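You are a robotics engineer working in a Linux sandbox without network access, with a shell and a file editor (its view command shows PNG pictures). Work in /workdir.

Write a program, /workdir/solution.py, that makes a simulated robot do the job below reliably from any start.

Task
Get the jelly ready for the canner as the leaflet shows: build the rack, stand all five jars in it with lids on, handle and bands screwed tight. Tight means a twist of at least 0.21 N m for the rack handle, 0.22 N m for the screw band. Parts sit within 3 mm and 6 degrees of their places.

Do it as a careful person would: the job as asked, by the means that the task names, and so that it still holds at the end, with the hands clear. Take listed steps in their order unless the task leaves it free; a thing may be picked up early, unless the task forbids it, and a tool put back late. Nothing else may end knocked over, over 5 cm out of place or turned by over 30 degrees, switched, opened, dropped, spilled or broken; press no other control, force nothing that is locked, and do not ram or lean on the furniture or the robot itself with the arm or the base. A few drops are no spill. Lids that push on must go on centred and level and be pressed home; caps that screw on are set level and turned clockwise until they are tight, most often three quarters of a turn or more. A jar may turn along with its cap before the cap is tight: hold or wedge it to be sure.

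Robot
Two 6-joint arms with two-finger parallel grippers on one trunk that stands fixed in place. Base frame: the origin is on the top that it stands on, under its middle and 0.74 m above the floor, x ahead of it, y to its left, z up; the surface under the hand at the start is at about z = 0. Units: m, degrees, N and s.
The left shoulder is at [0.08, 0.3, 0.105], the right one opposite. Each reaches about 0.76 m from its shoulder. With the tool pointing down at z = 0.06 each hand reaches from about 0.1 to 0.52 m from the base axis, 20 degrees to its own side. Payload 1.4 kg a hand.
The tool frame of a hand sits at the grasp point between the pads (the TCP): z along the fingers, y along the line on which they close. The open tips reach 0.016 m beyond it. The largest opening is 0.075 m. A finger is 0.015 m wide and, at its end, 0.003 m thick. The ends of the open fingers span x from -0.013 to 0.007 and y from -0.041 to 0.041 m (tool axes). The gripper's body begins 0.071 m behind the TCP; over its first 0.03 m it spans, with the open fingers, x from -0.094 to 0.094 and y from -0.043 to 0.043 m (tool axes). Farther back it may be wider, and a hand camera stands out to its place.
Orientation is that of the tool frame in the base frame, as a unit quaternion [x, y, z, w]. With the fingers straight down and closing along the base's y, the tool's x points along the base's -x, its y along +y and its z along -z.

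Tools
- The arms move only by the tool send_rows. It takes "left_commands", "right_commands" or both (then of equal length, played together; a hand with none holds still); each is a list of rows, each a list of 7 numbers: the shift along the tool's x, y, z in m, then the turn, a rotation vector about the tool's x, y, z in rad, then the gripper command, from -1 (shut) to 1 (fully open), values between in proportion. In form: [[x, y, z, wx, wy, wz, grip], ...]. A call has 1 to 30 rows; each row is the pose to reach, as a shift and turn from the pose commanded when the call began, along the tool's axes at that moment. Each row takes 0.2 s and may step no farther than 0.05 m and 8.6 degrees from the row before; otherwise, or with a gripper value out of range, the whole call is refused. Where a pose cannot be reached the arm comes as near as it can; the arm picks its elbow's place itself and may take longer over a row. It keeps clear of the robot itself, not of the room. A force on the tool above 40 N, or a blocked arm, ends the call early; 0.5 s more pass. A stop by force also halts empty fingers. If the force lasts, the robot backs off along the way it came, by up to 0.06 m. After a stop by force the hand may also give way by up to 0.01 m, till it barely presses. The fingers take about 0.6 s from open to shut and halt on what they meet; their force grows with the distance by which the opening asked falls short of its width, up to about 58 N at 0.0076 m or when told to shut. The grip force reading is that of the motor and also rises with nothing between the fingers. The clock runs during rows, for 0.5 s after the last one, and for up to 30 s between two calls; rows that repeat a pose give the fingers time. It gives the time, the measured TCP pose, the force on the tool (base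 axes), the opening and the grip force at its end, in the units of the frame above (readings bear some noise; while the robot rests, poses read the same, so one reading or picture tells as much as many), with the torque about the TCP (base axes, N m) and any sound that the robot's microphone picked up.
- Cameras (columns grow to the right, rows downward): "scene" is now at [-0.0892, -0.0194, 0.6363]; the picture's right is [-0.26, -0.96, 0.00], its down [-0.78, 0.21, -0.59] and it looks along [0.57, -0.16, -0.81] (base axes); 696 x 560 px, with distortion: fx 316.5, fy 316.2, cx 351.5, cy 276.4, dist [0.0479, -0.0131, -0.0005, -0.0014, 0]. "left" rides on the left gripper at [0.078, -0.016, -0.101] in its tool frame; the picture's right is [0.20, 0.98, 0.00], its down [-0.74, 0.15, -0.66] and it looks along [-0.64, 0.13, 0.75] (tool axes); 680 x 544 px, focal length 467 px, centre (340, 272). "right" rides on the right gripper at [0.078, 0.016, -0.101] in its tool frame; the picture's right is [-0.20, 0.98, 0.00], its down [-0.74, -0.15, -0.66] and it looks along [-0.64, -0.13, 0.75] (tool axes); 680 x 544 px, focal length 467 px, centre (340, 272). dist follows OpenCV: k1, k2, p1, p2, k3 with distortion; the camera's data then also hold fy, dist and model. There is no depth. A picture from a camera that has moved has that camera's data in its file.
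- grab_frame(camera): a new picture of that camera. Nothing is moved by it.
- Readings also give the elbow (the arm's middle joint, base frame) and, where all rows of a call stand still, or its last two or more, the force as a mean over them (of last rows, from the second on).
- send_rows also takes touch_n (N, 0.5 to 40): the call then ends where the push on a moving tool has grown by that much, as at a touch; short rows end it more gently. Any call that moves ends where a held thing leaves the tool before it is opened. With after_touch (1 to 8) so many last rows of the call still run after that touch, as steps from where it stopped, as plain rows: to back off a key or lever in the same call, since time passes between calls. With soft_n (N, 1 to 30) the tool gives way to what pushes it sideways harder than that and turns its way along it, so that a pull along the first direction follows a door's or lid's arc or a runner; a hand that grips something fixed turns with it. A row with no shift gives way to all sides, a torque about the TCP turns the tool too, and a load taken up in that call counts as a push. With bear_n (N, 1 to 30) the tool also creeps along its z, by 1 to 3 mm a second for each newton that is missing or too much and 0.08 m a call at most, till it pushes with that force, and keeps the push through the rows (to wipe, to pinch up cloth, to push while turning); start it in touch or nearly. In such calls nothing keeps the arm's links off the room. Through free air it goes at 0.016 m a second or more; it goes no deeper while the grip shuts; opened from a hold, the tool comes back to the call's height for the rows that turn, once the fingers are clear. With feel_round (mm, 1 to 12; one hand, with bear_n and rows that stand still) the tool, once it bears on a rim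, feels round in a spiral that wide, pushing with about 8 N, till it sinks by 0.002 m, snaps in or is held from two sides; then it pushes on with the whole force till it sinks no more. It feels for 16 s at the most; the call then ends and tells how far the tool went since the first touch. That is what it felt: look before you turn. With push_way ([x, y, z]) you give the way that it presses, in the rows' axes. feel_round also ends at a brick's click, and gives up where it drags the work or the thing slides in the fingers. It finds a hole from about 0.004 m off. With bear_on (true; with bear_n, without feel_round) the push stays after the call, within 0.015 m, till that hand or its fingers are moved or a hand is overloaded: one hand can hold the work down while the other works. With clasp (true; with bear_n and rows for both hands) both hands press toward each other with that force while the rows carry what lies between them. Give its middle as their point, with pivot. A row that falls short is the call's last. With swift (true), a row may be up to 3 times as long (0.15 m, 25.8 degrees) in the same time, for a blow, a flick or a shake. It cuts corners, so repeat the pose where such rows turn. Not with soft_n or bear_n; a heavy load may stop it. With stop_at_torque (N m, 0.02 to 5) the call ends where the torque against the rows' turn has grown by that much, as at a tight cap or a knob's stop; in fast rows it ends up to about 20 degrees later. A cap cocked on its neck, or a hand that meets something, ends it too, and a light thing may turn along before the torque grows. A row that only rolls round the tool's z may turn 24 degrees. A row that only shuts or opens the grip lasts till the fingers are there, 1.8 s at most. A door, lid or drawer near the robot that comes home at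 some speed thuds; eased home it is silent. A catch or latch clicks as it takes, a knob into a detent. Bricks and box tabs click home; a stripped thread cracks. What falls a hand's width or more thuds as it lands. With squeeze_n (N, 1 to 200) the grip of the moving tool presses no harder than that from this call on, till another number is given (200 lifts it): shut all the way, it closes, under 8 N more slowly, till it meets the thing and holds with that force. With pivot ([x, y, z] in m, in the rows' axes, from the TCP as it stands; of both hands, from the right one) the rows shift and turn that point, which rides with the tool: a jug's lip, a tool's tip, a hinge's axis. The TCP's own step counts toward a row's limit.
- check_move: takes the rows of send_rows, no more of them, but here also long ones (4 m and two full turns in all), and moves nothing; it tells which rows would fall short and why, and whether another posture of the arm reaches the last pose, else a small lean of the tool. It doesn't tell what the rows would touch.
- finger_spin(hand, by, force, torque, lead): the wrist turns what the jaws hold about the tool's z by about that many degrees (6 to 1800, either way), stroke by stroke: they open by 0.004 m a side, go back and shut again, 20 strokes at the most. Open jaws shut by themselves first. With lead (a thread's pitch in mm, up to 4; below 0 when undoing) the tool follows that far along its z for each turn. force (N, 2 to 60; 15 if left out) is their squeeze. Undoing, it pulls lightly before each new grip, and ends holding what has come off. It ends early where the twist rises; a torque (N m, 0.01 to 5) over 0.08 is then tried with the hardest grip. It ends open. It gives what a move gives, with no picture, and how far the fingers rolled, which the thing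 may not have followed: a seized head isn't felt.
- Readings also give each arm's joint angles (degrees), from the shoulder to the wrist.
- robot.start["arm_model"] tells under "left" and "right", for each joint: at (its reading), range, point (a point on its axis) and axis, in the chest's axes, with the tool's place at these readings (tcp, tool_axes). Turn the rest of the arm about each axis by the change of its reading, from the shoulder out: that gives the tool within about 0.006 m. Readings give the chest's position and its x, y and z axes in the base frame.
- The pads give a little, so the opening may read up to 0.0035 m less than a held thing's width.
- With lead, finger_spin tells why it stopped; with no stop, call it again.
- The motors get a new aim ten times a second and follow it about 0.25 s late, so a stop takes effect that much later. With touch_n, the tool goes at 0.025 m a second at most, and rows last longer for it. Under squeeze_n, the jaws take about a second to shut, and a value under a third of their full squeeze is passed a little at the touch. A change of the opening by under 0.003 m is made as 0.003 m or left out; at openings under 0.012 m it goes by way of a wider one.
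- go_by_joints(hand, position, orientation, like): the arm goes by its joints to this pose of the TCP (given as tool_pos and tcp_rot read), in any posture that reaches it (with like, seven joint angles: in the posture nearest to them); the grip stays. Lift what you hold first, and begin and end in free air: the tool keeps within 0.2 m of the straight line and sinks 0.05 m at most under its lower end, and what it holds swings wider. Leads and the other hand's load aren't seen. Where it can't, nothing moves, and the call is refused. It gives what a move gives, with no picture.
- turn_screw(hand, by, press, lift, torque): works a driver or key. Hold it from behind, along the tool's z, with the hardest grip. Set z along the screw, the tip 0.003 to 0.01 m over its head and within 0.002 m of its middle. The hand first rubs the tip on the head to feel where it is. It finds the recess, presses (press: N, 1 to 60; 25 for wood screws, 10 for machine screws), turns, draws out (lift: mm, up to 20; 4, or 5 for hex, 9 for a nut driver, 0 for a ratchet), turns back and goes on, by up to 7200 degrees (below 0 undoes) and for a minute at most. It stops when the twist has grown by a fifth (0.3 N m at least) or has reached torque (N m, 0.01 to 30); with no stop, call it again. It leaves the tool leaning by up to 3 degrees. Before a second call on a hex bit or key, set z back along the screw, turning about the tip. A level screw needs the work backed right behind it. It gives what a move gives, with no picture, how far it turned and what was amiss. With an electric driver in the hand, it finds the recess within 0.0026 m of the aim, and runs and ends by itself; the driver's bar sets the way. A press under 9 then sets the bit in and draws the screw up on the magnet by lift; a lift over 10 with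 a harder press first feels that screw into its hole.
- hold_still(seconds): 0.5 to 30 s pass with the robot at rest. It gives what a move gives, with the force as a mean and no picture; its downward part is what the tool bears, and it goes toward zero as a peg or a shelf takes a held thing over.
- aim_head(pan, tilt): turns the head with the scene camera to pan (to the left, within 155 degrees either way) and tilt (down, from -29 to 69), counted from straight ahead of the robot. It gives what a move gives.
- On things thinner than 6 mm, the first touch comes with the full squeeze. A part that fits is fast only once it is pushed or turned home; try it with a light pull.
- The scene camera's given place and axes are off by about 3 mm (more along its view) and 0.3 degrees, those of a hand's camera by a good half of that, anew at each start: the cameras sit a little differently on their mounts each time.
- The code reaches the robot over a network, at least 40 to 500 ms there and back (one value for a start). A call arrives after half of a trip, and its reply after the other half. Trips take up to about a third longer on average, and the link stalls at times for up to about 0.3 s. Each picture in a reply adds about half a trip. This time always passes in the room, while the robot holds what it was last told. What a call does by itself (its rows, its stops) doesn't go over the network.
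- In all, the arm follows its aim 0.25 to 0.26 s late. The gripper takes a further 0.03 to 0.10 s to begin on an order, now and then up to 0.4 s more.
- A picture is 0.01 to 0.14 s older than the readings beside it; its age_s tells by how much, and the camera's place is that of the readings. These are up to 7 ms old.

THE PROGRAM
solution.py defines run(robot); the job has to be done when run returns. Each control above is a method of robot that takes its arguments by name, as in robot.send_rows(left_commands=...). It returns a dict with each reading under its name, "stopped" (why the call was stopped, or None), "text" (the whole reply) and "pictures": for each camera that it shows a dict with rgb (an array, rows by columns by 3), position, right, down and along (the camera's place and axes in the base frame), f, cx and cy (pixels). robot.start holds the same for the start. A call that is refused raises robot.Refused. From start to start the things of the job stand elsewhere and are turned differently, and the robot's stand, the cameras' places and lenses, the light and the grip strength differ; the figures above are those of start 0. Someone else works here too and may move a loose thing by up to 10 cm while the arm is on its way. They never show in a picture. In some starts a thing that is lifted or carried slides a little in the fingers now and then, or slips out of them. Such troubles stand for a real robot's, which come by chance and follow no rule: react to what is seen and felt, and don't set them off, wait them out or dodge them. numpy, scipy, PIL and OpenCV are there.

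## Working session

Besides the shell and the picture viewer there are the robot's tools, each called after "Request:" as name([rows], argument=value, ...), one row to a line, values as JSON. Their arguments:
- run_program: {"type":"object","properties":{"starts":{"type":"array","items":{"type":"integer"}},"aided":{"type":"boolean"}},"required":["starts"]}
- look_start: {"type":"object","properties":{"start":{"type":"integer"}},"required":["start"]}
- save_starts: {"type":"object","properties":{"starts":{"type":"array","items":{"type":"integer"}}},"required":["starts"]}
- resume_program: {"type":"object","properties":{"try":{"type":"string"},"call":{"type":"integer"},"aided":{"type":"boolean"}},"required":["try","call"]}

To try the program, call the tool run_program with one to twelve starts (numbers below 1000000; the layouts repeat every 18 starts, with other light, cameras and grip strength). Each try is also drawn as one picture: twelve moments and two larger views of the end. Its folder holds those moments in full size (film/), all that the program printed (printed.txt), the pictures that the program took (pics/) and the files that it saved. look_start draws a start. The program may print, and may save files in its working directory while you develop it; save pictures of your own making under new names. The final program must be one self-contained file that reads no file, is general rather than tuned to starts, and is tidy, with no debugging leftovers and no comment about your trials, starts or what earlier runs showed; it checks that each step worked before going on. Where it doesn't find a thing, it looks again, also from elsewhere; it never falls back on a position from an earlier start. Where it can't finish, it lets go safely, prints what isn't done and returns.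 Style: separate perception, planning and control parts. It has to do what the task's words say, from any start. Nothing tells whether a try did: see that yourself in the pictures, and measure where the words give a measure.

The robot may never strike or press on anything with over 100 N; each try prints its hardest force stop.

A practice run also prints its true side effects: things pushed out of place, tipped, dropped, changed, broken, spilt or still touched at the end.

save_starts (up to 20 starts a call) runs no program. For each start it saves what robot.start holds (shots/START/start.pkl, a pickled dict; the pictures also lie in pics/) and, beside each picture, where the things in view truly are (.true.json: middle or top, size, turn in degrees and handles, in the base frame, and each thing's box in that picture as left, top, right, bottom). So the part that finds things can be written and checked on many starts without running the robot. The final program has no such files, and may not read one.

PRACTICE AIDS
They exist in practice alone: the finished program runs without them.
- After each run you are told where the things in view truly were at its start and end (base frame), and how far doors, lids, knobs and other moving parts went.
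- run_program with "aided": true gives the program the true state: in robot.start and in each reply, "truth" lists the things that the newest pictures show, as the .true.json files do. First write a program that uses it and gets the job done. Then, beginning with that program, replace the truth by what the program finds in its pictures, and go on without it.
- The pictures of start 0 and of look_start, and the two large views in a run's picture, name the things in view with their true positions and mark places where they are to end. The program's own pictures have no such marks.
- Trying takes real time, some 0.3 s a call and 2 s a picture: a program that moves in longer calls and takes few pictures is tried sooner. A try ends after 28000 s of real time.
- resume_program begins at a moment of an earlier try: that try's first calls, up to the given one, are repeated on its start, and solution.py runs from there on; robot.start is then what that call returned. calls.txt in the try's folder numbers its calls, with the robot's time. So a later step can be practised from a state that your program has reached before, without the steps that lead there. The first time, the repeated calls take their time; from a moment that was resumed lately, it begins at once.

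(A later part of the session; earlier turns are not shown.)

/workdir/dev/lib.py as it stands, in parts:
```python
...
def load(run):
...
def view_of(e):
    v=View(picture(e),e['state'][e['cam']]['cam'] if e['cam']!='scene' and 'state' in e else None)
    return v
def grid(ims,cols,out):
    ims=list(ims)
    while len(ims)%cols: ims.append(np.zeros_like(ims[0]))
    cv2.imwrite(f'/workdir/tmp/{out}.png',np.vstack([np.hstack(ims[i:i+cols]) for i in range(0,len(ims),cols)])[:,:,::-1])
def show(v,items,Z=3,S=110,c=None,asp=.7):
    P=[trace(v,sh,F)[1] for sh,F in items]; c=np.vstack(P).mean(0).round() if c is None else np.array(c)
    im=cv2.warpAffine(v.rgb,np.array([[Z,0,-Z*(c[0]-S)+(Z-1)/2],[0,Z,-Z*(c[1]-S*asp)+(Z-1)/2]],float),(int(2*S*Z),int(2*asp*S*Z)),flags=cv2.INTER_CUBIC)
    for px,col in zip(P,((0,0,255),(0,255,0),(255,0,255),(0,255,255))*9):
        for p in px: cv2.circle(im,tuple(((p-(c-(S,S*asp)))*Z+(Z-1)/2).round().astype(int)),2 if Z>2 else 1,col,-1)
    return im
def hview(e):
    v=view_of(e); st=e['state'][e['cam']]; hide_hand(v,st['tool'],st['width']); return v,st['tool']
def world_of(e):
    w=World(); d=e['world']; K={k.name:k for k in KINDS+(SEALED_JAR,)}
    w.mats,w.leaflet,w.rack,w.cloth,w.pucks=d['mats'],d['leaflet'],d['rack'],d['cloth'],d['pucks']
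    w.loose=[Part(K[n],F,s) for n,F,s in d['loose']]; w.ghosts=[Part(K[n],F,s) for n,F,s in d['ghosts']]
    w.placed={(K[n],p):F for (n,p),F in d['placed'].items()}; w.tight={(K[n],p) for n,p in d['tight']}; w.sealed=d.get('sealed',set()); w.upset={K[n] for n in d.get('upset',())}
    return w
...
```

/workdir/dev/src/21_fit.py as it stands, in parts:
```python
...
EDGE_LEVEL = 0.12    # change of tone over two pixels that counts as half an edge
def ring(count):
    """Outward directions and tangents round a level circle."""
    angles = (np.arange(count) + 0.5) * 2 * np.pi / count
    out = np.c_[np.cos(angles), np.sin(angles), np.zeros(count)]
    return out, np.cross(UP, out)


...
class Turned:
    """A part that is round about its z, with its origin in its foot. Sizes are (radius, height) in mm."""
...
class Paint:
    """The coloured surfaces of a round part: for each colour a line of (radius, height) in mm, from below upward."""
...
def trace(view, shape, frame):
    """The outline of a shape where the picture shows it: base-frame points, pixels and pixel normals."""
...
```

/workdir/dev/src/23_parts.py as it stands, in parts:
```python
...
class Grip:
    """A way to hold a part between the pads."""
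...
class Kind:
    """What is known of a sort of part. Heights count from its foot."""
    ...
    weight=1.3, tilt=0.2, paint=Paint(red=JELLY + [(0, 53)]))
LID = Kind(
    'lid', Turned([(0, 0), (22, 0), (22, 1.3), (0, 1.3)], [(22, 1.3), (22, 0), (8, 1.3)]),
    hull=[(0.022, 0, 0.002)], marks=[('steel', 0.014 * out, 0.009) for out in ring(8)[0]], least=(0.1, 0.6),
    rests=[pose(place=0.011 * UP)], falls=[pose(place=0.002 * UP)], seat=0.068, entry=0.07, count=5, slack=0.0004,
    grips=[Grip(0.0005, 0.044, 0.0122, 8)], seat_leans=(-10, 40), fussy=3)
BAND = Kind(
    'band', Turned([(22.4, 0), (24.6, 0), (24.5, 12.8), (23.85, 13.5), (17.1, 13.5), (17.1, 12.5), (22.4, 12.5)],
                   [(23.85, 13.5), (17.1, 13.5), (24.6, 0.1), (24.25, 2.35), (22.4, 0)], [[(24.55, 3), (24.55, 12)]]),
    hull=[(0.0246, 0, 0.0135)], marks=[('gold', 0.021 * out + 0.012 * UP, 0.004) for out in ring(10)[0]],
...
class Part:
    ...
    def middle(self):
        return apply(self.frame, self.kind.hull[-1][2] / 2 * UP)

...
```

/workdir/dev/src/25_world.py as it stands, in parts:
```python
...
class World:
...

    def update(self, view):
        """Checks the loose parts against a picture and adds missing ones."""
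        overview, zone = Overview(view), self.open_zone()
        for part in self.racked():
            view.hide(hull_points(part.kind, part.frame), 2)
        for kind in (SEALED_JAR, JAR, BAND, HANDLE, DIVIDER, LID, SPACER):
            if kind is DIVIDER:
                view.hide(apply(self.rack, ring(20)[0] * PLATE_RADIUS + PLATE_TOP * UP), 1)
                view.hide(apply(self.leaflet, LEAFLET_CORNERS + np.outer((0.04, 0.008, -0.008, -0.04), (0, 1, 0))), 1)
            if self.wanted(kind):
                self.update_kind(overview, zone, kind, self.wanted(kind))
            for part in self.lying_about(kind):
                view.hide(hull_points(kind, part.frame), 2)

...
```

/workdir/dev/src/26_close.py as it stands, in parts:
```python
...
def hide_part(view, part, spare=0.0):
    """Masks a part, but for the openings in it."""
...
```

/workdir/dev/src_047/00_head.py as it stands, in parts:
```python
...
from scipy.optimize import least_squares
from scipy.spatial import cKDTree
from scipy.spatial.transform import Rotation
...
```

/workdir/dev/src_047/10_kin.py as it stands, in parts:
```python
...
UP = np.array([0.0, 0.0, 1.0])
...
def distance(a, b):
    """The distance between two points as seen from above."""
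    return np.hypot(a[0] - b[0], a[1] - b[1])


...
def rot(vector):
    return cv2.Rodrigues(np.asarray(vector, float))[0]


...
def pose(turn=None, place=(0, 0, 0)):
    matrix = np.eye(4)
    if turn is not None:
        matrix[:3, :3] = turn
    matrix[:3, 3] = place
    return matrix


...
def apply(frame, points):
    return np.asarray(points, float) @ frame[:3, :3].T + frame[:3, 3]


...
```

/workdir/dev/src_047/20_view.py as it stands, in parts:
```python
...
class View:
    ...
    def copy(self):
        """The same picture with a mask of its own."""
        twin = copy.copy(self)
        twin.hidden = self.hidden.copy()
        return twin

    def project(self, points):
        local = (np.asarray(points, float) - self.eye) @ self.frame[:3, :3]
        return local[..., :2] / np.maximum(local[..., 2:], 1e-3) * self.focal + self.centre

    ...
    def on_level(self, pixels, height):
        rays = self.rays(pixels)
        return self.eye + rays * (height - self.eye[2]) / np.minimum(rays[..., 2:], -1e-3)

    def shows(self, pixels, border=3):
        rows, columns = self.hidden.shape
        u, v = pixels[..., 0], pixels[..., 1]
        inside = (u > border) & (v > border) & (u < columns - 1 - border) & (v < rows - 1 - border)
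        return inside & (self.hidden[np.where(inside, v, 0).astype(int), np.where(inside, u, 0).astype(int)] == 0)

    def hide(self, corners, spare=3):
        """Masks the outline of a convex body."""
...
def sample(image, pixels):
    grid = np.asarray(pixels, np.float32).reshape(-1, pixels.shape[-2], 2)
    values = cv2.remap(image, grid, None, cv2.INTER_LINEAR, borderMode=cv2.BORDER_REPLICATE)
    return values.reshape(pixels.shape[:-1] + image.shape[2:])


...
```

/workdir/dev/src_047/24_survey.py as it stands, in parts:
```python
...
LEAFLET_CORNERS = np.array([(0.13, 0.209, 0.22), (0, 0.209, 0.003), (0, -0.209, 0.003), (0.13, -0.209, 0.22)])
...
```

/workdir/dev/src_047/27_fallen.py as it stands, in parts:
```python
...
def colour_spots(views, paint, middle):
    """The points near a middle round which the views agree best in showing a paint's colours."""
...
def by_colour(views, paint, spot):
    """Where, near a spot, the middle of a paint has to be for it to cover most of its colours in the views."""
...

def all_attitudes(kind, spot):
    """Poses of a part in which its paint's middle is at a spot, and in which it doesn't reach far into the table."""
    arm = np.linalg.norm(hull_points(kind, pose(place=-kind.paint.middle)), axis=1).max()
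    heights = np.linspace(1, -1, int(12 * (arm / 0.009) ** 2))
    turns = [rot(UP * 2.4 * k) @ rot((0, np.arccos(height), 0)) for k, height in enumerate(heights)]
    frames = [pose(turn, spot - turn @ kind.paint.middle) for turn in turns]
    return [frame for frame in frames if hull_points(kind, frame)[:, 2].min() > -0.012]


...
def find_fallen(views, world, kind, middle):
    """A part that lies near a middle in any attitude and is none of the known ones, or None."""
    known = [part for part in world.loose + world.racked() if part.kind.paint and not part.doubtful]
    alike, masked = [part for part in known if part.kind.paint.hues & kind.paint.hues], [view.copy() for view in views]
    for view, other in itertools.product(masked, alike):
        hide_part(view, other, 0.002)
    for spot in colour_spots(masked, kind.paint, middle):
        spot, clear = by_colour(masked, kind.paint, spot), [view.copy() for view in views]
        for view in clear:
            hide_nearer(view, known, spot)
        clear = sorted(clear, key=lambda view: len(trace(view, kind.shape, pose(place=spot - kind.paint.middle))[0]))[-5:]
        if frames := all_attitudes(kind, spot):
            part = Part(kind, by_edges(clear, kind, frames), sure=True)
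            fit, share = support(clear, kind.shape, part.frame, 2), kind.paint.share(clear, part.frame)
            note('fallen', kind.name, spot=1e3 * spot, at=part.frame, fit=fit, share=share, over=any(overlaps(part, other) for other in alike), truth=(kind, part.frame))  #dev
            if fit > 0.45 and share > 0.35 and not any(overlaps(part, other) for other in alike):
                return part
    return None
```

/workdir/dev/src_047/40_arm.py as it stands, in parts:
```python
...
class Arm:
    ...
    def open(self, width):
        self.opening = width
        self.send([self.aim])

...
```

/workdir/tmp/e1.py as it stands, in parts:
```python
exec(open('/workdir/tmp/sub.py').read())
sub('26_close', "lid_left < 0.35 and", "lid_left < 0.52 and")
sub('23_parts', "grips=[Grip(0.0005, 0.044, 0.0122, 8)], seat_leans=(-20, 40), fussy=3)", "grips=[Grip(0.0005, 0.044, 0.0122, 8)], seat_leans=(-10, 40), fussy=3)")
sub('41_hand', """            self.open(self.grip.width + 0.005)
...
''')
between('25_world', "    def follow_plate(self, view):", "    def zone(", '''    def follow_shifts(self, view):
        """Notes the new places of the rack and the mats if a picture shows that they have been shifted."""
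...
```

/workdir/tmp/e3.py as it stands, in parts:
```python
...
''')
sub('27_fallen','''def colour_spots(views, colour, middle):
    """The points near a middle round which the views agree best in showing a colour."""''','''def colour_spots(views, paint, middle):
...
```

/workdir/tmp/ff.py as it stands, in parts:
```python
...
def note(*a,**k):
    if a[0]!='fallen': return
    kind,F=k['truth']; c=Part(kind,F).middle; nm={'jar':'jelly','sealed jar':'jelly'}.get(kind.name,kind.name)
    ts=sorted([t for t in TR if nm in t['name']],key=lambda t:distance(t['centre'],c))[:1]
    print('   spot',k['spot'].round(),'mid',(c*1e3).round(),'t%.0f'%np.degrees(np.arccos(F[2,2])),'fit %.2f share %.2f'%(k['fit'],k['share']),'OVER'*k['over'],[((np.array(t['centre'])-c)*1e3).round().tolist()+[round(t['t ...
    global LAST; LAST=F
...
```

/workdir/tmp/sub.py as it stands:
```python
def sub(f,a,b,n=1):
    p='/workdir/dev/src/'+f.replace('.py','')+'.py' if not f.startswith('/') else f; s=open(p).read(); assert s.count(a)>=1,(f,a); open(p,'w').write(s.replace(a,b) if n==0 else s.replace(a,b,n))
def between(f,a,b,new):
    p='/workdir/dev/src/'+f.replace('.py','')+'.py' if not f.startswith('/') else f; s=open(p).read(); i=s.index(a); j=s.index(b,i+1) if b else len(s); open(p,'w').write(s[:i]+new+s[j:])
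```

```bash
cd /workdir && sed -n 1,140p dev/src/20_view.py; cat tmp/v2.py; cat tmp/ff.py
```

```text
# ---------------------------------------------------------------------------
# Perception: pictures and the rack plate
# ---------------------------------------------------------------------------

PLATE_RADIUS, PLATE_TOP = 0.104, 0.006
PLATE_HOLES = np.array([radius * heading(2 * np.pi * k / count)
                        for radius, count in ((0.028, 10), (0.048, 15), (0.068, 20), (0.088, 25))
                        for k in range(count)])
TABLE_SPOTS = np.stack(np.meshgrid(np.arange(-0.04, 0.56, 0.01), np.arange(-0.5, 0.5, 0.01), [0.0]), -1)[:, :, 0]

# Log ratios of red and of blue to green, counted from those of the table's wood.
COLOURS = {'wood': (0.02, 0), 'mat': (-0.51, 0.16), 'steel': (-0.29, 0.36), 'jelly': (0.18, 0.3),
           'knob': (0.72, 0.28), 'gold': (-0.14, -0.25), 'cloth': (-0.8, 0.45)}


class View:
    """An undistorted picture with its camera's pose and the part of it that the robot hides."""

    def __init__(self, picture, frame=None):
        self.rgb = np.ascontiguousarray(picture['rgb'])
        self.focal = picture['f']
        self.centre = np.array([picture['cx'], picture['cy']]) - 0.5
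        self.matrix = np.array([[self.focal, 0, self.centre[0]], [0, self.focal, self.centre[1]], [0, 0, 1]])
        self.hidden = np.zeros(self.rgb.shape[:2], np.uint8)
        if 'dist' in picture:
            lens = self.matrix.copy()
            lens[1, 1] = picture['fy']
            self.rgb, shown = (cv2.undistort(image, lens, np.array(picture['dist'], float), None, self.matrix)
                               for image in (self.rgb, 255 - self.hidden))
            self.hidden = cv2.dilate((shown < 255).view(np.uint8), np.ones((5, 5)))
        self.told = pose(nearest_rotation([picture[k] for k in ('right', 'down', 'along')]), picture['position'])
        self.frame = self.told if frame is None else frame

    @property
    def eye(self):
        return self.frame[:3, 3]

    @cached_property
    def slopes(self):
        """The colour structure tensor (xx, xy, yy) of the picture's log tones."""
        tone = np.log(cv2.GaussianBlur(self.rgb.astype(np.float32), (0, 0), 0.7) + 30)
        du, dv = (cv2.Sobel(tone, cv2.CV_32F, *order) / 4 for order in ((1, 0), (0, 1)))
        return np.dstack([(du * du).sum(2), (du * dv).sum(2), (dv * dv).sum(2)])

    @cached_property
    def chroma(self):
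        tones = np.log(cv2.GaussianBlur(self.rgb.astype(np.float32), (0, 0), 0.6) + 4)
        return tones[..., [0, 2]] - tones[..., 1:2]

    @cached_property
    def wood(self):
        """The chroma of the table in this picture, which tells the camera's colour cast."""
        pixels = self.project(TABLE_SPOTS)
        table = sample(self.chroma, pixels)[self.shows(pixels)]
        wood = table[(table[:, 0] > 0.12) & (table[:, 1] < -0.25) & (table[:, 0] - table[:, 1] > 0.5)]
        return np.median(wood, 0) if len(wood) > 20 else np.array([0.3, -0.42])

    @cached_property
    def shares(self):
        """For each colour, how much each pixel has of it."""
        chroma = self.chroma - self.wood
        likeness = np.array([np.exp(-np.sum((chroma - c) ** 2, -1) / 0.03) for c in COLOURS.values()], np.float32)
        shares = dict(zip(COLOURS, likeness / (likeness.sum(0) + 1e-3)))
        return dict(shares, red=shares['jelly'] + shares['knob'])

    def copy(self):
        """The same picture with a mask of its own."""
        twin = copy.copy(self)
        twin.hidden = self.hidden.copy()
        return twin

    def project(self, points):
        local = (np.asarray(points, float) - self.eye) @ self.frame[:3, :3]
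        return local[..., :2] / np.maximum(local[..., 2:], 1e-3) * self.focal + self.centre

    def rays(self, pixels):
        flat = (np.asarray(pixels, float) - self.centre) / self.focal
        return np.concatenate([flat, np.ones(flat.shape[:-1] + (1,))], -1) @ self.frame[:3, :3].T

    def on_level(self, pixels, height):
        rays = self.rays(pixels)
        return self.eye + rays * (height - self.eye[2]) / np.minimum(rays[..., 2:], -1e-3)

    def shows(self, pixels, border=3):
        rows, columns = self.hidden.shape
        u, v = pixels[..., 0], pixels[..., 1]
        inside = (u > border) & (v > border) & (u < columns - 1 - border) & (v < rows - 1 - border)
        return inside & (self.hidden[np.where(inside, v, 0).astype(int), np.where(inside, u, 0).astype(int)] == 0)

    def hide(self, corners, spare=3):
        """Masks the outline of a convex body."""
        ahead = corners[(corners - self.eye) @ self.frame[:3, 2] > 0.004]
        if len(ahead) > 2:
            hull = cv2.convexHull(np.clip(self.project(ahead), -9000, 9000).round().astype(np.int32))
            cv2.fillConvexPoly(self.hidden, hull, 1)
            cv2.polylines(self.hidden, [hull], True, 1, 2 * spare + 1)


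def sample(image, pixels):
    grid = np.asarray(pixels, np.float32).reshape(-1, pixels.shape[-2], 2)
    values = cv2.remap(image, grid, None, cv2.INTER_LINEAR, borderMode=cv2.BORDER_REPLICATE)
    return values.reshape(pixels.shape[:-1] + image.shape[2:])


def dark_spots(view):
    """Centres of small dark grey ellipses, in pixels."""
    grey = cv2.GaussianBlur(view.rgb.astype(np.float32).mean(2), (0, 0), 0.8)
    ground = cv2.morphologyEx(grey, cv2.MORPH_CLOSE, cv2.getStructuringElement(cv2.MORPH_ELLIPSE, (31, 31)))
    count, labels, boxes, centres = cv2.connectedComponentsWithStats((grey < 0.8 * ground).astype(np.uint8))
    spots = []
    for label in range(1, count):
        left, top, wide, high, area = boxes[label]
        if not 14 < area < 700:
            continue
        patch = labels[top:top + high, left:left + wide] == label
        thin, long = np.linalg.eigvalsh(np.cov(np.nonzero(patch)))
        colour = view.rgb[top:top + high, left:left + wide][patch].mean(0)
        if long < 8 * thin and area > 3.8 * np.pi * np.sqrt(thin * long) and np.ptp(colour) < 0.42 * colour.max():
            spots.append(centres[label])
    spots = np.reshape(spots, (-1, 2))
    return spots[view.shows(spots, 8)]


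def grow_hole_match(seen, placed, seed):
    """Extends a match of two holes to all seen ones. Returns which fit, and their holes."""
    holes = cKDTree(PLATE_HOLES[:, :2])
    for reach in (0.04, 0.06, 0.09, 0.3, 0.3):
        miss, index = holes.query(placed)
        use = (miss < 0.004) & (np.linalg.norm(seen - seen[seed], axis=1) < reach)
        if use.sum() < 6:
            return np.zeros(len(seen), bool), index
        if reach < 0.05:
            spread = np.c_[seen, np.ones(len(seen))]
            placed = spread @ np.linalg.lstsq(spread[use], PLATE_HOLES[index[use], :2], rcond=None)[0]
        elif (mapping := cv2.findHomography(seen[use], PLATE_HOLES[index[use], :2])[0]) is not None:
            placed = cv2.perspectiveTransform(seen[None], mapping)[0]
    miss, index = holes.query(placed)
    return miss < 0.0008, index


exec(open('/workdir/dev/lib.py').read())
ims=[]
for a in sys.argv[2:]:
    r,n=a.split(':'); log,P=load(f'{sys.argv[1]}_start{r}'); im=cv2.resize(picture(P[int(n)])['rgb'],(476,381),interpolation=cv2.INTER_AREA); cv2.putText(im,a,(5,20),0,.7,(255,255,0),2); ims.append(im)
grid(ims,3 if len(ims)!=4 else 2,'o')
exec(open('/workdir/dev/lib.py').read())
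import time
K={k.name[:3]:k for k in KINDS+(SEALED_JAR,)}
def views_upto(P,n):
    es=[]; k=n
    while k>0 and P[k]['cam']==P[n]['cam'] and len(es)<7 and P[k]['state'][P[k]['cam']]['width']>0.07: es.append(P[k]); k-=1
    vs=[hview(e)[0] for e in es]; wood=np.median([view_of(e).wood for e in [e for e in P[1:] if e['cam']==P[n]['cam']][:5]],0)
    for v in vs: v.wood=wood
    return vs
def note(*a,**k):
    if a[0]!='fallen': return
    kind,F=k['truth']; c=Part(kind,F).middle; nm={'jar':'jelly','sealed jar':'jelly'}.get(kind.name,kind.name)
    ts=sorted([t for t in TR if nm in t['name']],key=lambda t:distance(t['centre'],c))[:1]
    print('   spot',k['spot'].round(),'mid',(c*1e3).round(),'t%.0f'%np.degrees(np.arccos(F[2,2])),'fit %.2f share %.2f'%(k['fit'],k['share']),'OVER'*k['over'],[((np.array(t['centre'])-c)*1e3).round().tolist()+[round(t['tilt'])] for t in ts])
    global LAST; LAST=F
if __name__=='__main__':
  ims=[]
  for a in sys.argv[1:]:
    r,s,n,kn=a.split(':'); log,P=load(f'{r}_start{s}'); n=int(n); vs=views_upto(P,n); w=world_of(P[n]); TR=sum([P[k]['truth'] or [] for k in range(n,n-5,-1)],[])
    t=time.time(); print(a,len(vs)); LAST=None; p=find_fallen(vs,w,K[kn],w.rack[:3,3]); print('   ->',p is not None,'%.0fs'%(time.time()-t))
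    if p is not None:
        for v in sorted(vs,key=lambda v:-len(trace(v,p.kind.shape,p.frame)[0]))[:2]: ims.append(show(v,[(p.kind.shape,p.frame)],1,140))
  if ims: grid(ims,4,'o')
```

```bash
cd /workdir && python3 - <<'EOF'
exec(open('/workdir/dev/lib.py').read())
for run,rng in (('046_start134',range(335,400)),('047_start134',list(range(104,112))+list(range(440,500))),('047_start140',range(113,135))):
    log,P=load(run); out=[]
    for p in rng:
        if p>=len(P): break
        e=P[p]; L=[t for t in (e['truth'] or []) if 'lid' in t['name'] and t['centre'][2]<0.06 and abs(t['centre'][2]-0.0185)>0.0025 or ('lid' in t['name'] and t['tilt']>8)]
        out.append('%d%s%s'%(p,e['cam'][0],''.join('[%.0f,%.0f,%.0f t%d]'%(*np.array(t['centre'])*1e3,t['tilt']) for t in L)))
    print(run,' '.join(out))
EOF
```

```text
046_start134 335l[289,225,106 t9] 336s[302,145,2 t0] 337l[302,145,2 t0] 338s[302,145,2 t0] 339l[302,145,2 t0]
047_start134 104l 105s[248,477,18 t158] 106l[248,477,18 t158] 107s[248,477,18 t158] 108l[248,477,18 t158] 109r[248,477,18 t158] 110s[248,477,18 t158] 111s[248,477,18 t158] 440l[253,479,10 t180] 441l[253,479,10 t180] 442s[253,479,10 t180] 443s[253,479,10 t180] 444l[253,479,10 t180] 445r[253,479,10 t180] 446s[253,479,10 t180] 447s[253,479,10 t180] 448s[253,479,10 t180] 449l[253,479,10 t180] 450l[253,479,10 t180] 451l[253,479,10 t180] 452l[253,479,10 t180] 453s[253,479,10 t180] 454l[253,479,10 t180] 455s[253,479,10 t180] 456l[253,479,10 t180] 457l[253,479,10 t180] 458s[442,305,7 t20] 459l[442,305,7 t20] 460s[442,305,7 t20] 461l[442,305,7 t20] 462r[442,305,7 t20] 463s[442,305,7 t20] 464s[442,305,7 t20] 465s 466l 467l 468l 469l[442,305,7 t20] 470l 471l 472l[442,305,7 t20] 473l 474r 475r 476r 477r 478r 479l[442,305,7 t20] 480l[442,305,7 t20] 481s[442,305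,7 t20] 482l[442,305,7 t20] 483s[442,305,7 t20] 484l[442,305,7 t20] 485r[442,305,7 t20] 486s[442,305,7 t20]
047_start140 113s[264,-90,8 t0] 114r[264,-90,8 t0] 115r[264,-90,8 t0] 116r[264,-90,8 t0] 117r[264,-90,8 t0] 118s[264,-90,8 t0] 119r[264,-90,8 t0] 120s[264,-90,8 t0] 121r[264,-90,8 t0] 122s[264,-90,8 t0] 123r[264,-90,8 t0] 124s[264,-90,8 t0] 125l[264,-90,8 t0] 126r[264,-90,8 t0] 127s[264,-90,8 t0] 128s[264,-90,8 t0] 129s[264,-90,8 t0] 130l[264,-90,8 t0] 131l[264,-90,8 t0] 132l[264,-90,8 t0] 133l[264,-90,8 t0] 134l[264,-90,8 t0]
```

```bash
cd /workdir && cat > tmp/crop.py <<'EOF'
exec(open('/workdir/dev/lib.py').read())
ims=[]
for run,ps,c in (('046_start134',(336,337,339),(302,145,2)),('047_start134',(106,108,440,449,451,455,456),(251,478,12)),('047_start134',(458,459,461,469,472,479),(442,305,7)),('047_start140',(113,114,115,116,117,119,121,130),(264,-90,8))):
    log,P=load(run)
    for p in ps:
        v=view_of(P[p]); px=v.project(np.array(c)/1e3); S=110 if P[p]['cam']!='scene' else 45; Z=115/S
        im=cv2.warpAffine(v.rgb,np.array([[Z,0,-Z*(px[0]-S)],[0,Z,-Z*(px[1]-S)]],float),(230,230),flags=cv2.INTER_CUBIC); cv2.putText(im,run[-3:]+':%d'%p,(5,20),0,.6,(255,255,0),2); ims.append(im)
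grid(ims,6,'o')
EOF
python3 tmp/crop.py
```

```text
(no output)
```

View /workdir/tmp/o.png

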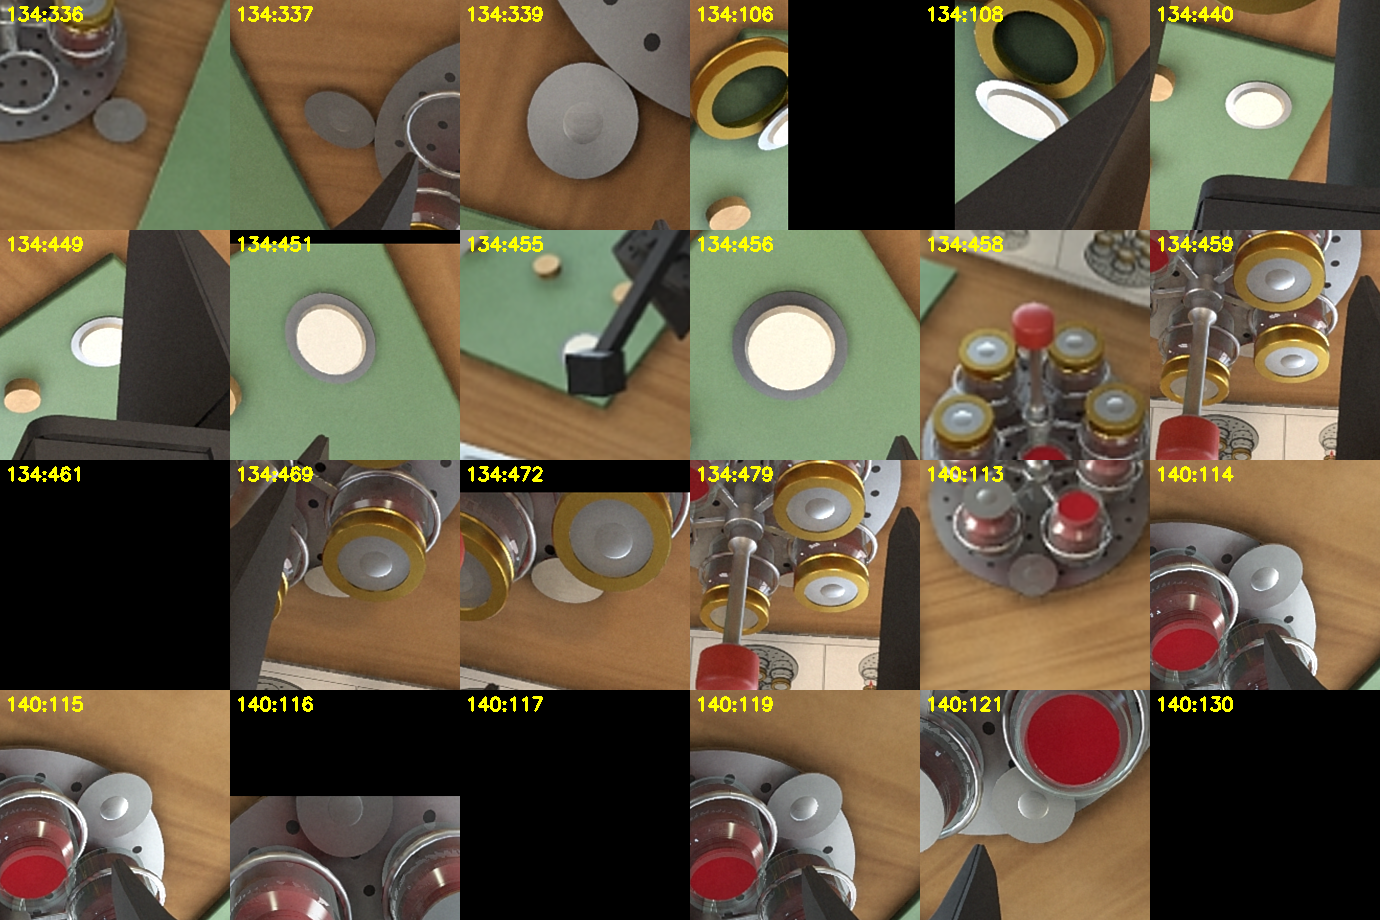

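```bash
cd /workdir && cat dev/src/00_head.py && cp -r dev/src dev/src_048a && cat > tmp/e2.py <<'EOF'
exec(open('/workdir/tmp/sub.py').read())
between('23_parts', "LID = Kind(", "BAND = Kind(", '''LID = Kind(
    'lid', Turned([(0, -2), (16.5, -2), (16.5, 0), (22, 0), (22, 1.3), (0, 1.3)], [(22, 1.3), (22, 0), (8, 1.3), (16.5, -2)]),
    hull=[(0.022, 0, 0.002)], marks=[('steel', 0.014 * out, 0.009) for out in ring(8)[0]], least=(0.1, 0.6),
    rests=[pose(place=0.011 * UP)], falls=[pose(rot((0, angle, 0)), 0.002 * UP) for angle in (0, np.pi)],
    seat=0.068, entry=0.07, count=5, slack=0.0004, seat_leans=(-10, 40), fussy=3,
    grips=[Grip(0.0005, 0.044, 0.0122, 8), Grip(0.0005, 0.044, 0.0132, 8, (170, 180, 190), rescue=True)],
    paint=Paint(steel=[(0, 0), (22, 0), (22, 1.3), (0, 1.3)]))
''')
sub('27_fallen', "def all_attitudes(", '''def rim_spots(views, middle):
    """The points near a middle round which the views agree best in showing the rim of a lid, which is grey like the rack."""
    across, heights = np.arange(-0.17, 0.17, 0.001), np.arange(0.003, 0.08, 0.004)
    grid = np.stack(np.meshgrid(across + middle[0], across + middle[1], heights), -1).transpose(2, 0, 1, 3)
    offsets = np.add.outer(1j * np.arange(-26, 27), np.arange(-26, 27))
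    rim = np.exp(-((np.abs(offsets) - 22) / 1.5) ** 2 - 2j * np.angle(offsets))
    votes = np.zeros(grid.shape[:3], complex)
    for view, (level, plan) in itertools.product(views, enumerate(grid)):
        pixels = view.project(plan)
        down, right = np.gradient(np.log(sample(view.rgb, pixels) + np.float32(30)), axis=(0, 1))
        slopes = np.sum((right + 1j * down) ** 2, -1)
        votes[level] += view.shows(pixels) * slopes / (np.abs(slopes) + (EDGE_LEVEL / 2) ** 2)
    score = fftconvolve(votes, rim[None], 'same').real
    peaks = (score == maximum_filter(score, (11, 21, 21))) & (score > 0.5 * score.max())
    return grid[peaks][np.argsort(-score[peaks])[:4]]


def all_attitudes(''')
between('27_fallen', "    alike, masked =", "        for view in clear:", '''    alike = [part for part in known if kind is LID or part.kind.paint.hues & kind.paint.hues]
    masked = [view.copy() for view in views]
    for view, other in itertools.product(masked, alike):
        hide_part(view, other, 0.002)
    spots = (rim_spots(masked, middle) if kind is LID
             else (by_colour(masked, kind.paint, spot) for spot in colour_spots(masked, kind.paint, middle)))
    for spot in spots:
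        clear = [view.copy() for view in views]
''')
sub('00_head', "from scipy.spatial import", "from scipy.signal import fftconvolve\nfrom scipy.spatial import")
EOF
python3 tmp/e2.py && python3 - <<'EOF'
exec(open('/workdir/dev/lib.py').read())
for run,rng in (('047_start134',range(100,140)),('047_start134',range(456,520)),('047_start140',range(113,300))):
    log,P=load(run); print(run,' '.join('%d%s%s'%(p,P[p]['cam'][0],'' if P[p]['cam']=='scene' or P[p]['state'][P[p]['cam']]['width']<0.07 else '*'+('R' if distance(view_of(P[p]).on_level(np.array([340,272.]),0),P[p]['world']['rack'][:3,3])<0.12 else '')) for p in rng if p<len(P)))
EOF
```

```text
import copy
import itertools
from collections import Counter
from contextlib import contextmanager, suppress
from dataclasses import dataclass, replace
from functools import cache, cached_property, lru_cache
from operator import itemgetter

import cv2
import numpy as np
from scipy.ndimage import gaussian_filter, maximum_filter
from scipy.optimize import least_squares
from scipy.spatial import cKDTree
from scipy.spatial.transform import Rotation

first, second = itemgetter(0), itemgetter(1)

047_start134 100l 101l 102s 103l 104l 105s 106l*R 107s 108l* 109r* 110s 111s 112s 113l* 114l* 115l* 116l* 117l* 118l* 119l* 120l* 121r* 122r* 123r* 124r* 125r* 126l*R 127l* 128l* 129l* 130l*R 131l*R 132l 133l 134l 135l 136l 137s 138s 139l*
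047_start134 456l 457l 458s 459l*R 460s 461l* 462r* 463s 464s 465s 466l* 467l* 468l* 469l* 470l* 471l* 472l* 473l* 474r* 475r* 476r* 477r* 478r* 479l*R 480l* 481s 482l*R 483s 484l* 485r* 486s
047_start140 113s 114r*R 115r*R 116r*R 117r* 118s 119r*R 120s 121r 122s 123r*R 124s 125l* 126r* 127s 128s 129s 130l* 131l* 132l* 133l* 134l* 135l* 136l* 137l* 138r* 139r* 140r* 141r* 142r*R 143r* 144r* 145r* 146r*R 147r*R 148r* 149r* 150r* 151r* 152r*R 153s 154r*R 155s 156l* 157r* 158s 159s 160s 161l* 162l* 163l* 164l* 165l* 166l* 167l* 168l* 169r* 170r* 171r* 172r* 173r*R 174r* 175r* 176r* 177r*R 178r*R 179r* 180r* 181r* 182r* 183r*R 184r 185s 186r*R 187s 188s 189r*R 190s 191l* 192r* 193s 194s 195s 196l* 197l* 198l* 199l* 200l* 201l* 202l* 203l* 204r* 205r* 206r* 207r* 208r*R 209r* 210r* 211r* 212r*R 213r*R 214r* 215r* 216r* 217r* 218r*R 219l 220l 221l 222l 223l 224l 225s 226s 227l* 228r* 229s 230s 231s 232l* 233l* 234l* 235l* 236l* 237l* 238l* 239l* 240r* 241r* 242r* 243r* 244r*R 245r* 246r* 247r* 248r*R 249r*R 250r* 251r* 252r* 253r* 254r*R 255s 256r*R 257s 258s 259l* 260r* 261s 262s 263s 264l* 265l* 266l* 267l* 268l* 269l* 270l* 271l* 272r* 273r* 274r* 275r* 276r*R 277r* 278r* 279r* 280r*R 281r*R 282r* 283r* 284r* 285r* 286r*R 287s 288r*R 289s 290s 291l* 292r* 293s 294s 295s 296l* 297l* 298l* 299l*
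```

```bash
cd /workdir && cat > tmp/fl.py <<'EOF'
exec(open('/workdir/tmp/ff.py').read().split("if __name__")[0])
ims=[]
for a in sys.argv[1:]:
    r,s,n0,n1,*mid=a.split(':'); log,P=load(f'{r}_start{s}'); n0,n1=int(n0),int(n1); w=world_of(P[n0]); TR=sum([P[k]['truth'] or [] for k in range(n0-12,n1+1)],[])
    vs=[hview(P[k])[0] for k in range(n0,n1+1) if P[k]['cam']!='scene']; wood=np.median([view_of(e).wood for e in [e for e in P[1:] if e['cam']==P[n0]['cam']][:5]],0)
    for v in vs: v.wood=wood
    w.loose=[p for p in w.loose if p.kind is not LID or abs(p.frame[2,3]-0.019)<0.003]
    t=time.time(); print(a,len(vs)); p=find_fallen(vs,w,LID,np.array([*map(float,mid),0])/1e3 if mid else w.rack[:3,3]); print('   ->',p is not None,'%.0fs'%(time.time()-t))
    if p is not None:
        for v in sorted(vs,key=lambda v:-len(trace(v,p.kind.shape,p.frame)[0]))[:3]: ims.append(show(v,[(p.kind.shape,p.frame)],2,110))
if ims: grid(ims,3,'o')
EOF
python3 tmp/fl.py 047:140:146:152 047:140:177:183 047:134:125:131 047:134:113:120:250:480 047:134:466:473
```

```text
047:140:146:152 7
   spot [265. -89.   7.] mid [265. -90.  10.] t1 fit 0.73 share 0.97  [[-1.0, -0.0, -2.0, 0]]
   -> True 6s
047:140:177:183 7
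   spot [266. -89.   7.] mid [265. -90.   9.] t2 fit 0.68 share 0.97  [[-1.0, 0.0, -1.0, 0]]
   -> True 6s
047:134:125:131 7
   spot [498. 150.  59.] mid [496. 147.  61.] t177 fit 0.43 share 0.79  [[-84.0, 107.0, 7.0, 0]]
   spot [482. 154.  71.] mid [486. 153.  69.] t105 fit 0.46 share 0.79  [[-74.0, 101.0, -1.0, 0]]
   -> True 12s
047:134:113:120:250:480 8
   spot [253. 472.   7.] mid [252. 472.  17.] t156 fit 0.63 share 0.95  [[-4.0, 5.0, 1.0, 158]]
   -> True 5s
047:134:466:473 8
   spot [340. 403.   3.] mid [338. 405.   4.] t167 fit 0.35 share 0.00  [[33.0, -85.0, 63.0, 0]]
   spot [496. 138.  67.] mid [495. 139.  67.] t177 fit 0.71 share 0.73  [[-84.0, 116.0, -0.0, 0]]
   -> True 10s<string>:22: RuntimeWarning: Mean of empty slice.
numpy/_core/_methods.py:136: RuntimeWarning: invalid value encountered in divide
  ret = um.true_divide(
```

View /workdir/tmp/o.png

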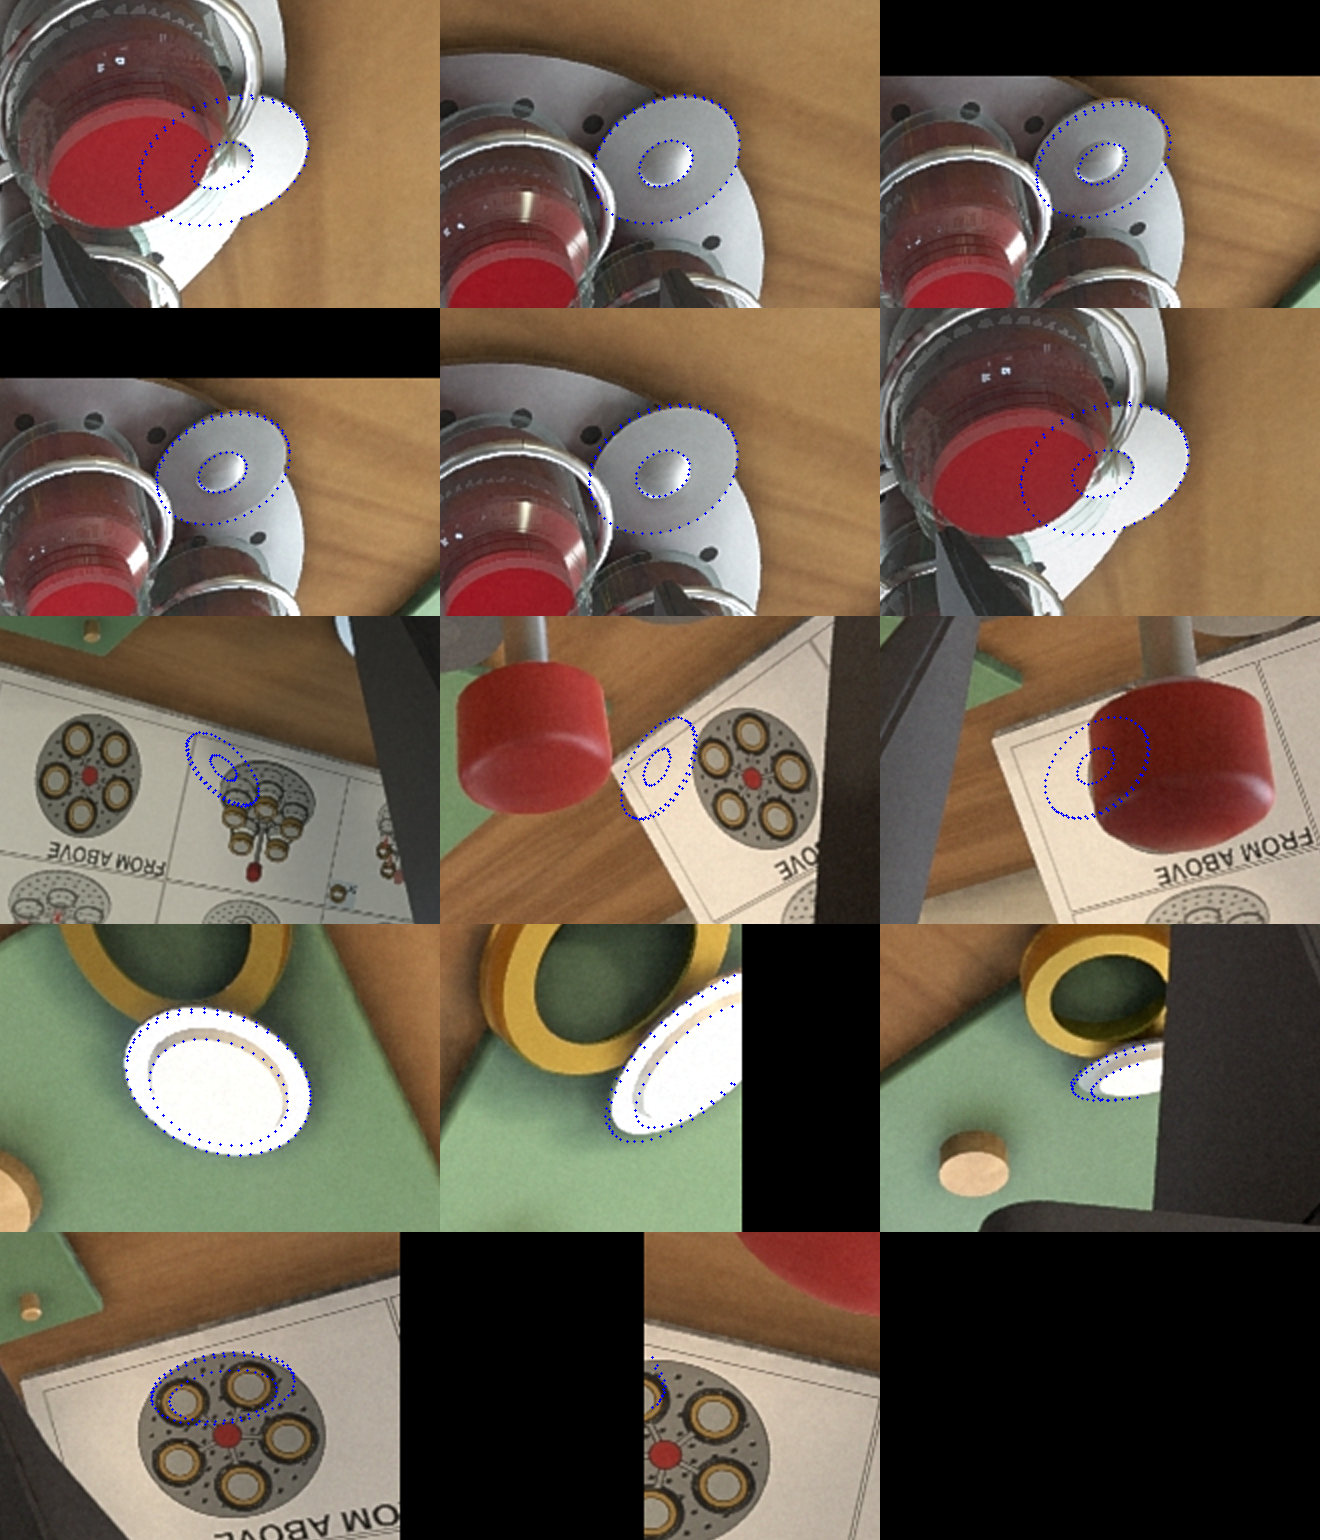

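```bash
cd /workdir && cat > tmp/e3.py <<'EOF'
exec(open('/workdir/tmp/sub.py').read())
sub('25_world', """                view.hide(apply(self.leaflet, LEAFLET_CORNERS + np.outer((0.04, 0.008, -0.008, -0.04), (0, 1, 0))), 1)
""", """                self.hide_leaflet(view)
""")
sub('25_world', "    def update(self, view):", '''    def hide_leaflet(self, view):
        view.hide(apply(self.leaflet, LEAFLET_CORNERS + np.outer((0.04, 0.008, -0.008, -0.04), (0, 1, 0))), 1)

    def update(self, view):''')
sub('27_fallen', """        hide_part(view, other, 0.002)
""", """        hide_part(view, other, 0.002)
    for view in masked if kind is LID else ():
        world.hide_leaflet(view)
""")
sub('27_fallen', "    return grid[peaks][np.argsort(-score[peaks])[:4]]", "    note('rims', scores=np.sort(score[peaks])[::-1][:5])  #dev\n    return grid[peaks][np.argsort(-score[peaks])[:4]]")
EOF
python3 tmp/e3.py; sed -i "s/^exec(open('\/workdir\/tmp\/ff.py').read().split(\"if __name__\")\[0\])/&\n_n=note\ndef note(*a,**k):\n    if a[0]=='rims': print('   rims',k['scores'].round())\n    _n(*a,**k)/" tmp/fl.py;  python3 tmp/fl.py 047:140:146:152 047:134:125:131 047:134:113:120:250:480 047:134:466:473 047:134:474:480 047:140:130:137:200:400 047:140:138:145:200:-400 047:140:138:145:300:-100 2>&1 | grep -v -i warn
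```

```text
  ret = um.true_divide(
047:140:146:152 7
   rims [578. 322.]
   spot [265. -89.   7.] mid [265. -90.  10.] t1 fit 0.73 share 0.97  [[-1.0, -0.0, -2.0, 0]]
   -> True 6s
047:134:125:131 7
   rims [212. 208. 201. 199. 191.]
   spot [345. 225.  27.] mid [336. 227.  31.] t173 fit 0.54 share 0.84  [[22.0, -32.0, 37.0, 0]]
   -> True 6s
047:134:113:120:250:480 8
   rims [241. 222. 221. 210. 204.]
   spot [253. 472.   7.] mid [252. 472.  16.] t156 fit 0.63 share 0.95  [[-4.0, 5.0, 2.0, 158]]
   -> True 5s
047:134:466:473 8
   rims [201. 182. 147. 147. 137.]
   spot [340. 403.   3.] mid [340. 405.   5.] t161 fit 0.34 share 0.00  [[31.0, -85.0, 62.0, 0]]
   spot [307. 403.   3.] mid [299. 404.   7.] t13 fit 0.32 share 0.00  [[-46.0, 75.0, 3.0, 180]]
   spot [446. 300.   3.] mid [442. 302.  14.] t20 fit 0.82 share 0.94  [[0.0, 3.0, -7.0, 20]]
   -> True 11s
047:134:474:480 7
   rims [131. 131. 124. 122. 122.]
   spot [264. 160.  39.] mid [264. 161.  37.] t130 fit 0.38 share 0.28  [[95.0, 34.0, 30.0, 0]]
   spot [261. 116.   3.] mid [261. 116.   8.] t165 fit 0.31 share 0.00  [[98.0, 79.0, 59.0, 0]]
   spot [258. 170.  79.] mid [265. 177.  85.] t173 fit 0.45 share 0.17  [[94.0, 18.0, -18.0, 0]]
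   spot [276. 213.   3.] mid [277. 217.  15.] t53 fit 0.48 share 0.52 OVER [[82.0, -22.0, 52.0, 0]]
   -> False 14s
047:140:130:137:200:400 8
   rims [310. 308. 293. 263. 260.]
   spot [252. 344.  55.] mid [244. 343.  52.] t136 fit 0.42 share 0.03  [[78.0, -90.0, -33.0, 0]]
   spot [330. 417.   7.] mid [335. 414.   4.] t7 fit 0.48 share 0.02  [[-13.0, -161.0, 15.0, 0]]
   spot [332. 462.  15.] mid [330. 460.  18.] t166 fit 0.49 share 0.07  [[-8.0, -207.0, 1.0, 0]]
   spot [239. 260.  15.] mid [243. 259.  15.] t159 fit 0.41 share 0.15  [[79.0, -6.0, 4.0, 0]]
   -> False 16s
047:140:138:145:200:-400 8
   rims [187. 154. 128. 127. 113.]
   spot [ 249. -322.    7.] mid [ 248. -320.   11.] t3 fit 0.39 share 0.02  [[16.0, 230.0, -3.0, 0]]
   spot [ 163. -327.   11.] mid [ 165. -315.    4.] t143 fit 0.51 share 0.00 OVER [[99.0, 225.0, 4.0, 0]]
   spot [ 161. -310.   51.] mid [ 162. -304.   45.] t51 fit 0.41 share 0.00  [[102.0, 214.0, -37.0, 0]]
   spot [ 164. -298.   51.] mid [ 164. -297.   47.] t38 fit 0.46 share 0.00  [[100.0, 207.0, -39.0, 0]]
   -> False 15s
047:140:138:145:300:-100 8
   rims [195. 188. 179. 177. 169.]
   spot [ 299. -189.    3.] mid [ 304. -192.    5.] t5 fit 0.39 share 0.87  [[-40.0, 102.0, 3.0, 0]]
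   spot [ 315. -197.    3.] mid [ 317. -197.    7.] t17 fit 0.38 share 0.81  [[-53.0, 107.0, 1.0, 0]]
   spot [ 282. -226.    3.] mid [ 282. -225.    6.] t167 fit 0.34 share 0.00  [[-18.0, 135.0, 2.0, 0]]
   spot [265. -90.   7.] mid [265. -89.   7.] t1 fit 0.85 share 0.97  [[-1.0, -1.0, 1.0, 0]]
   -> True 14s
```

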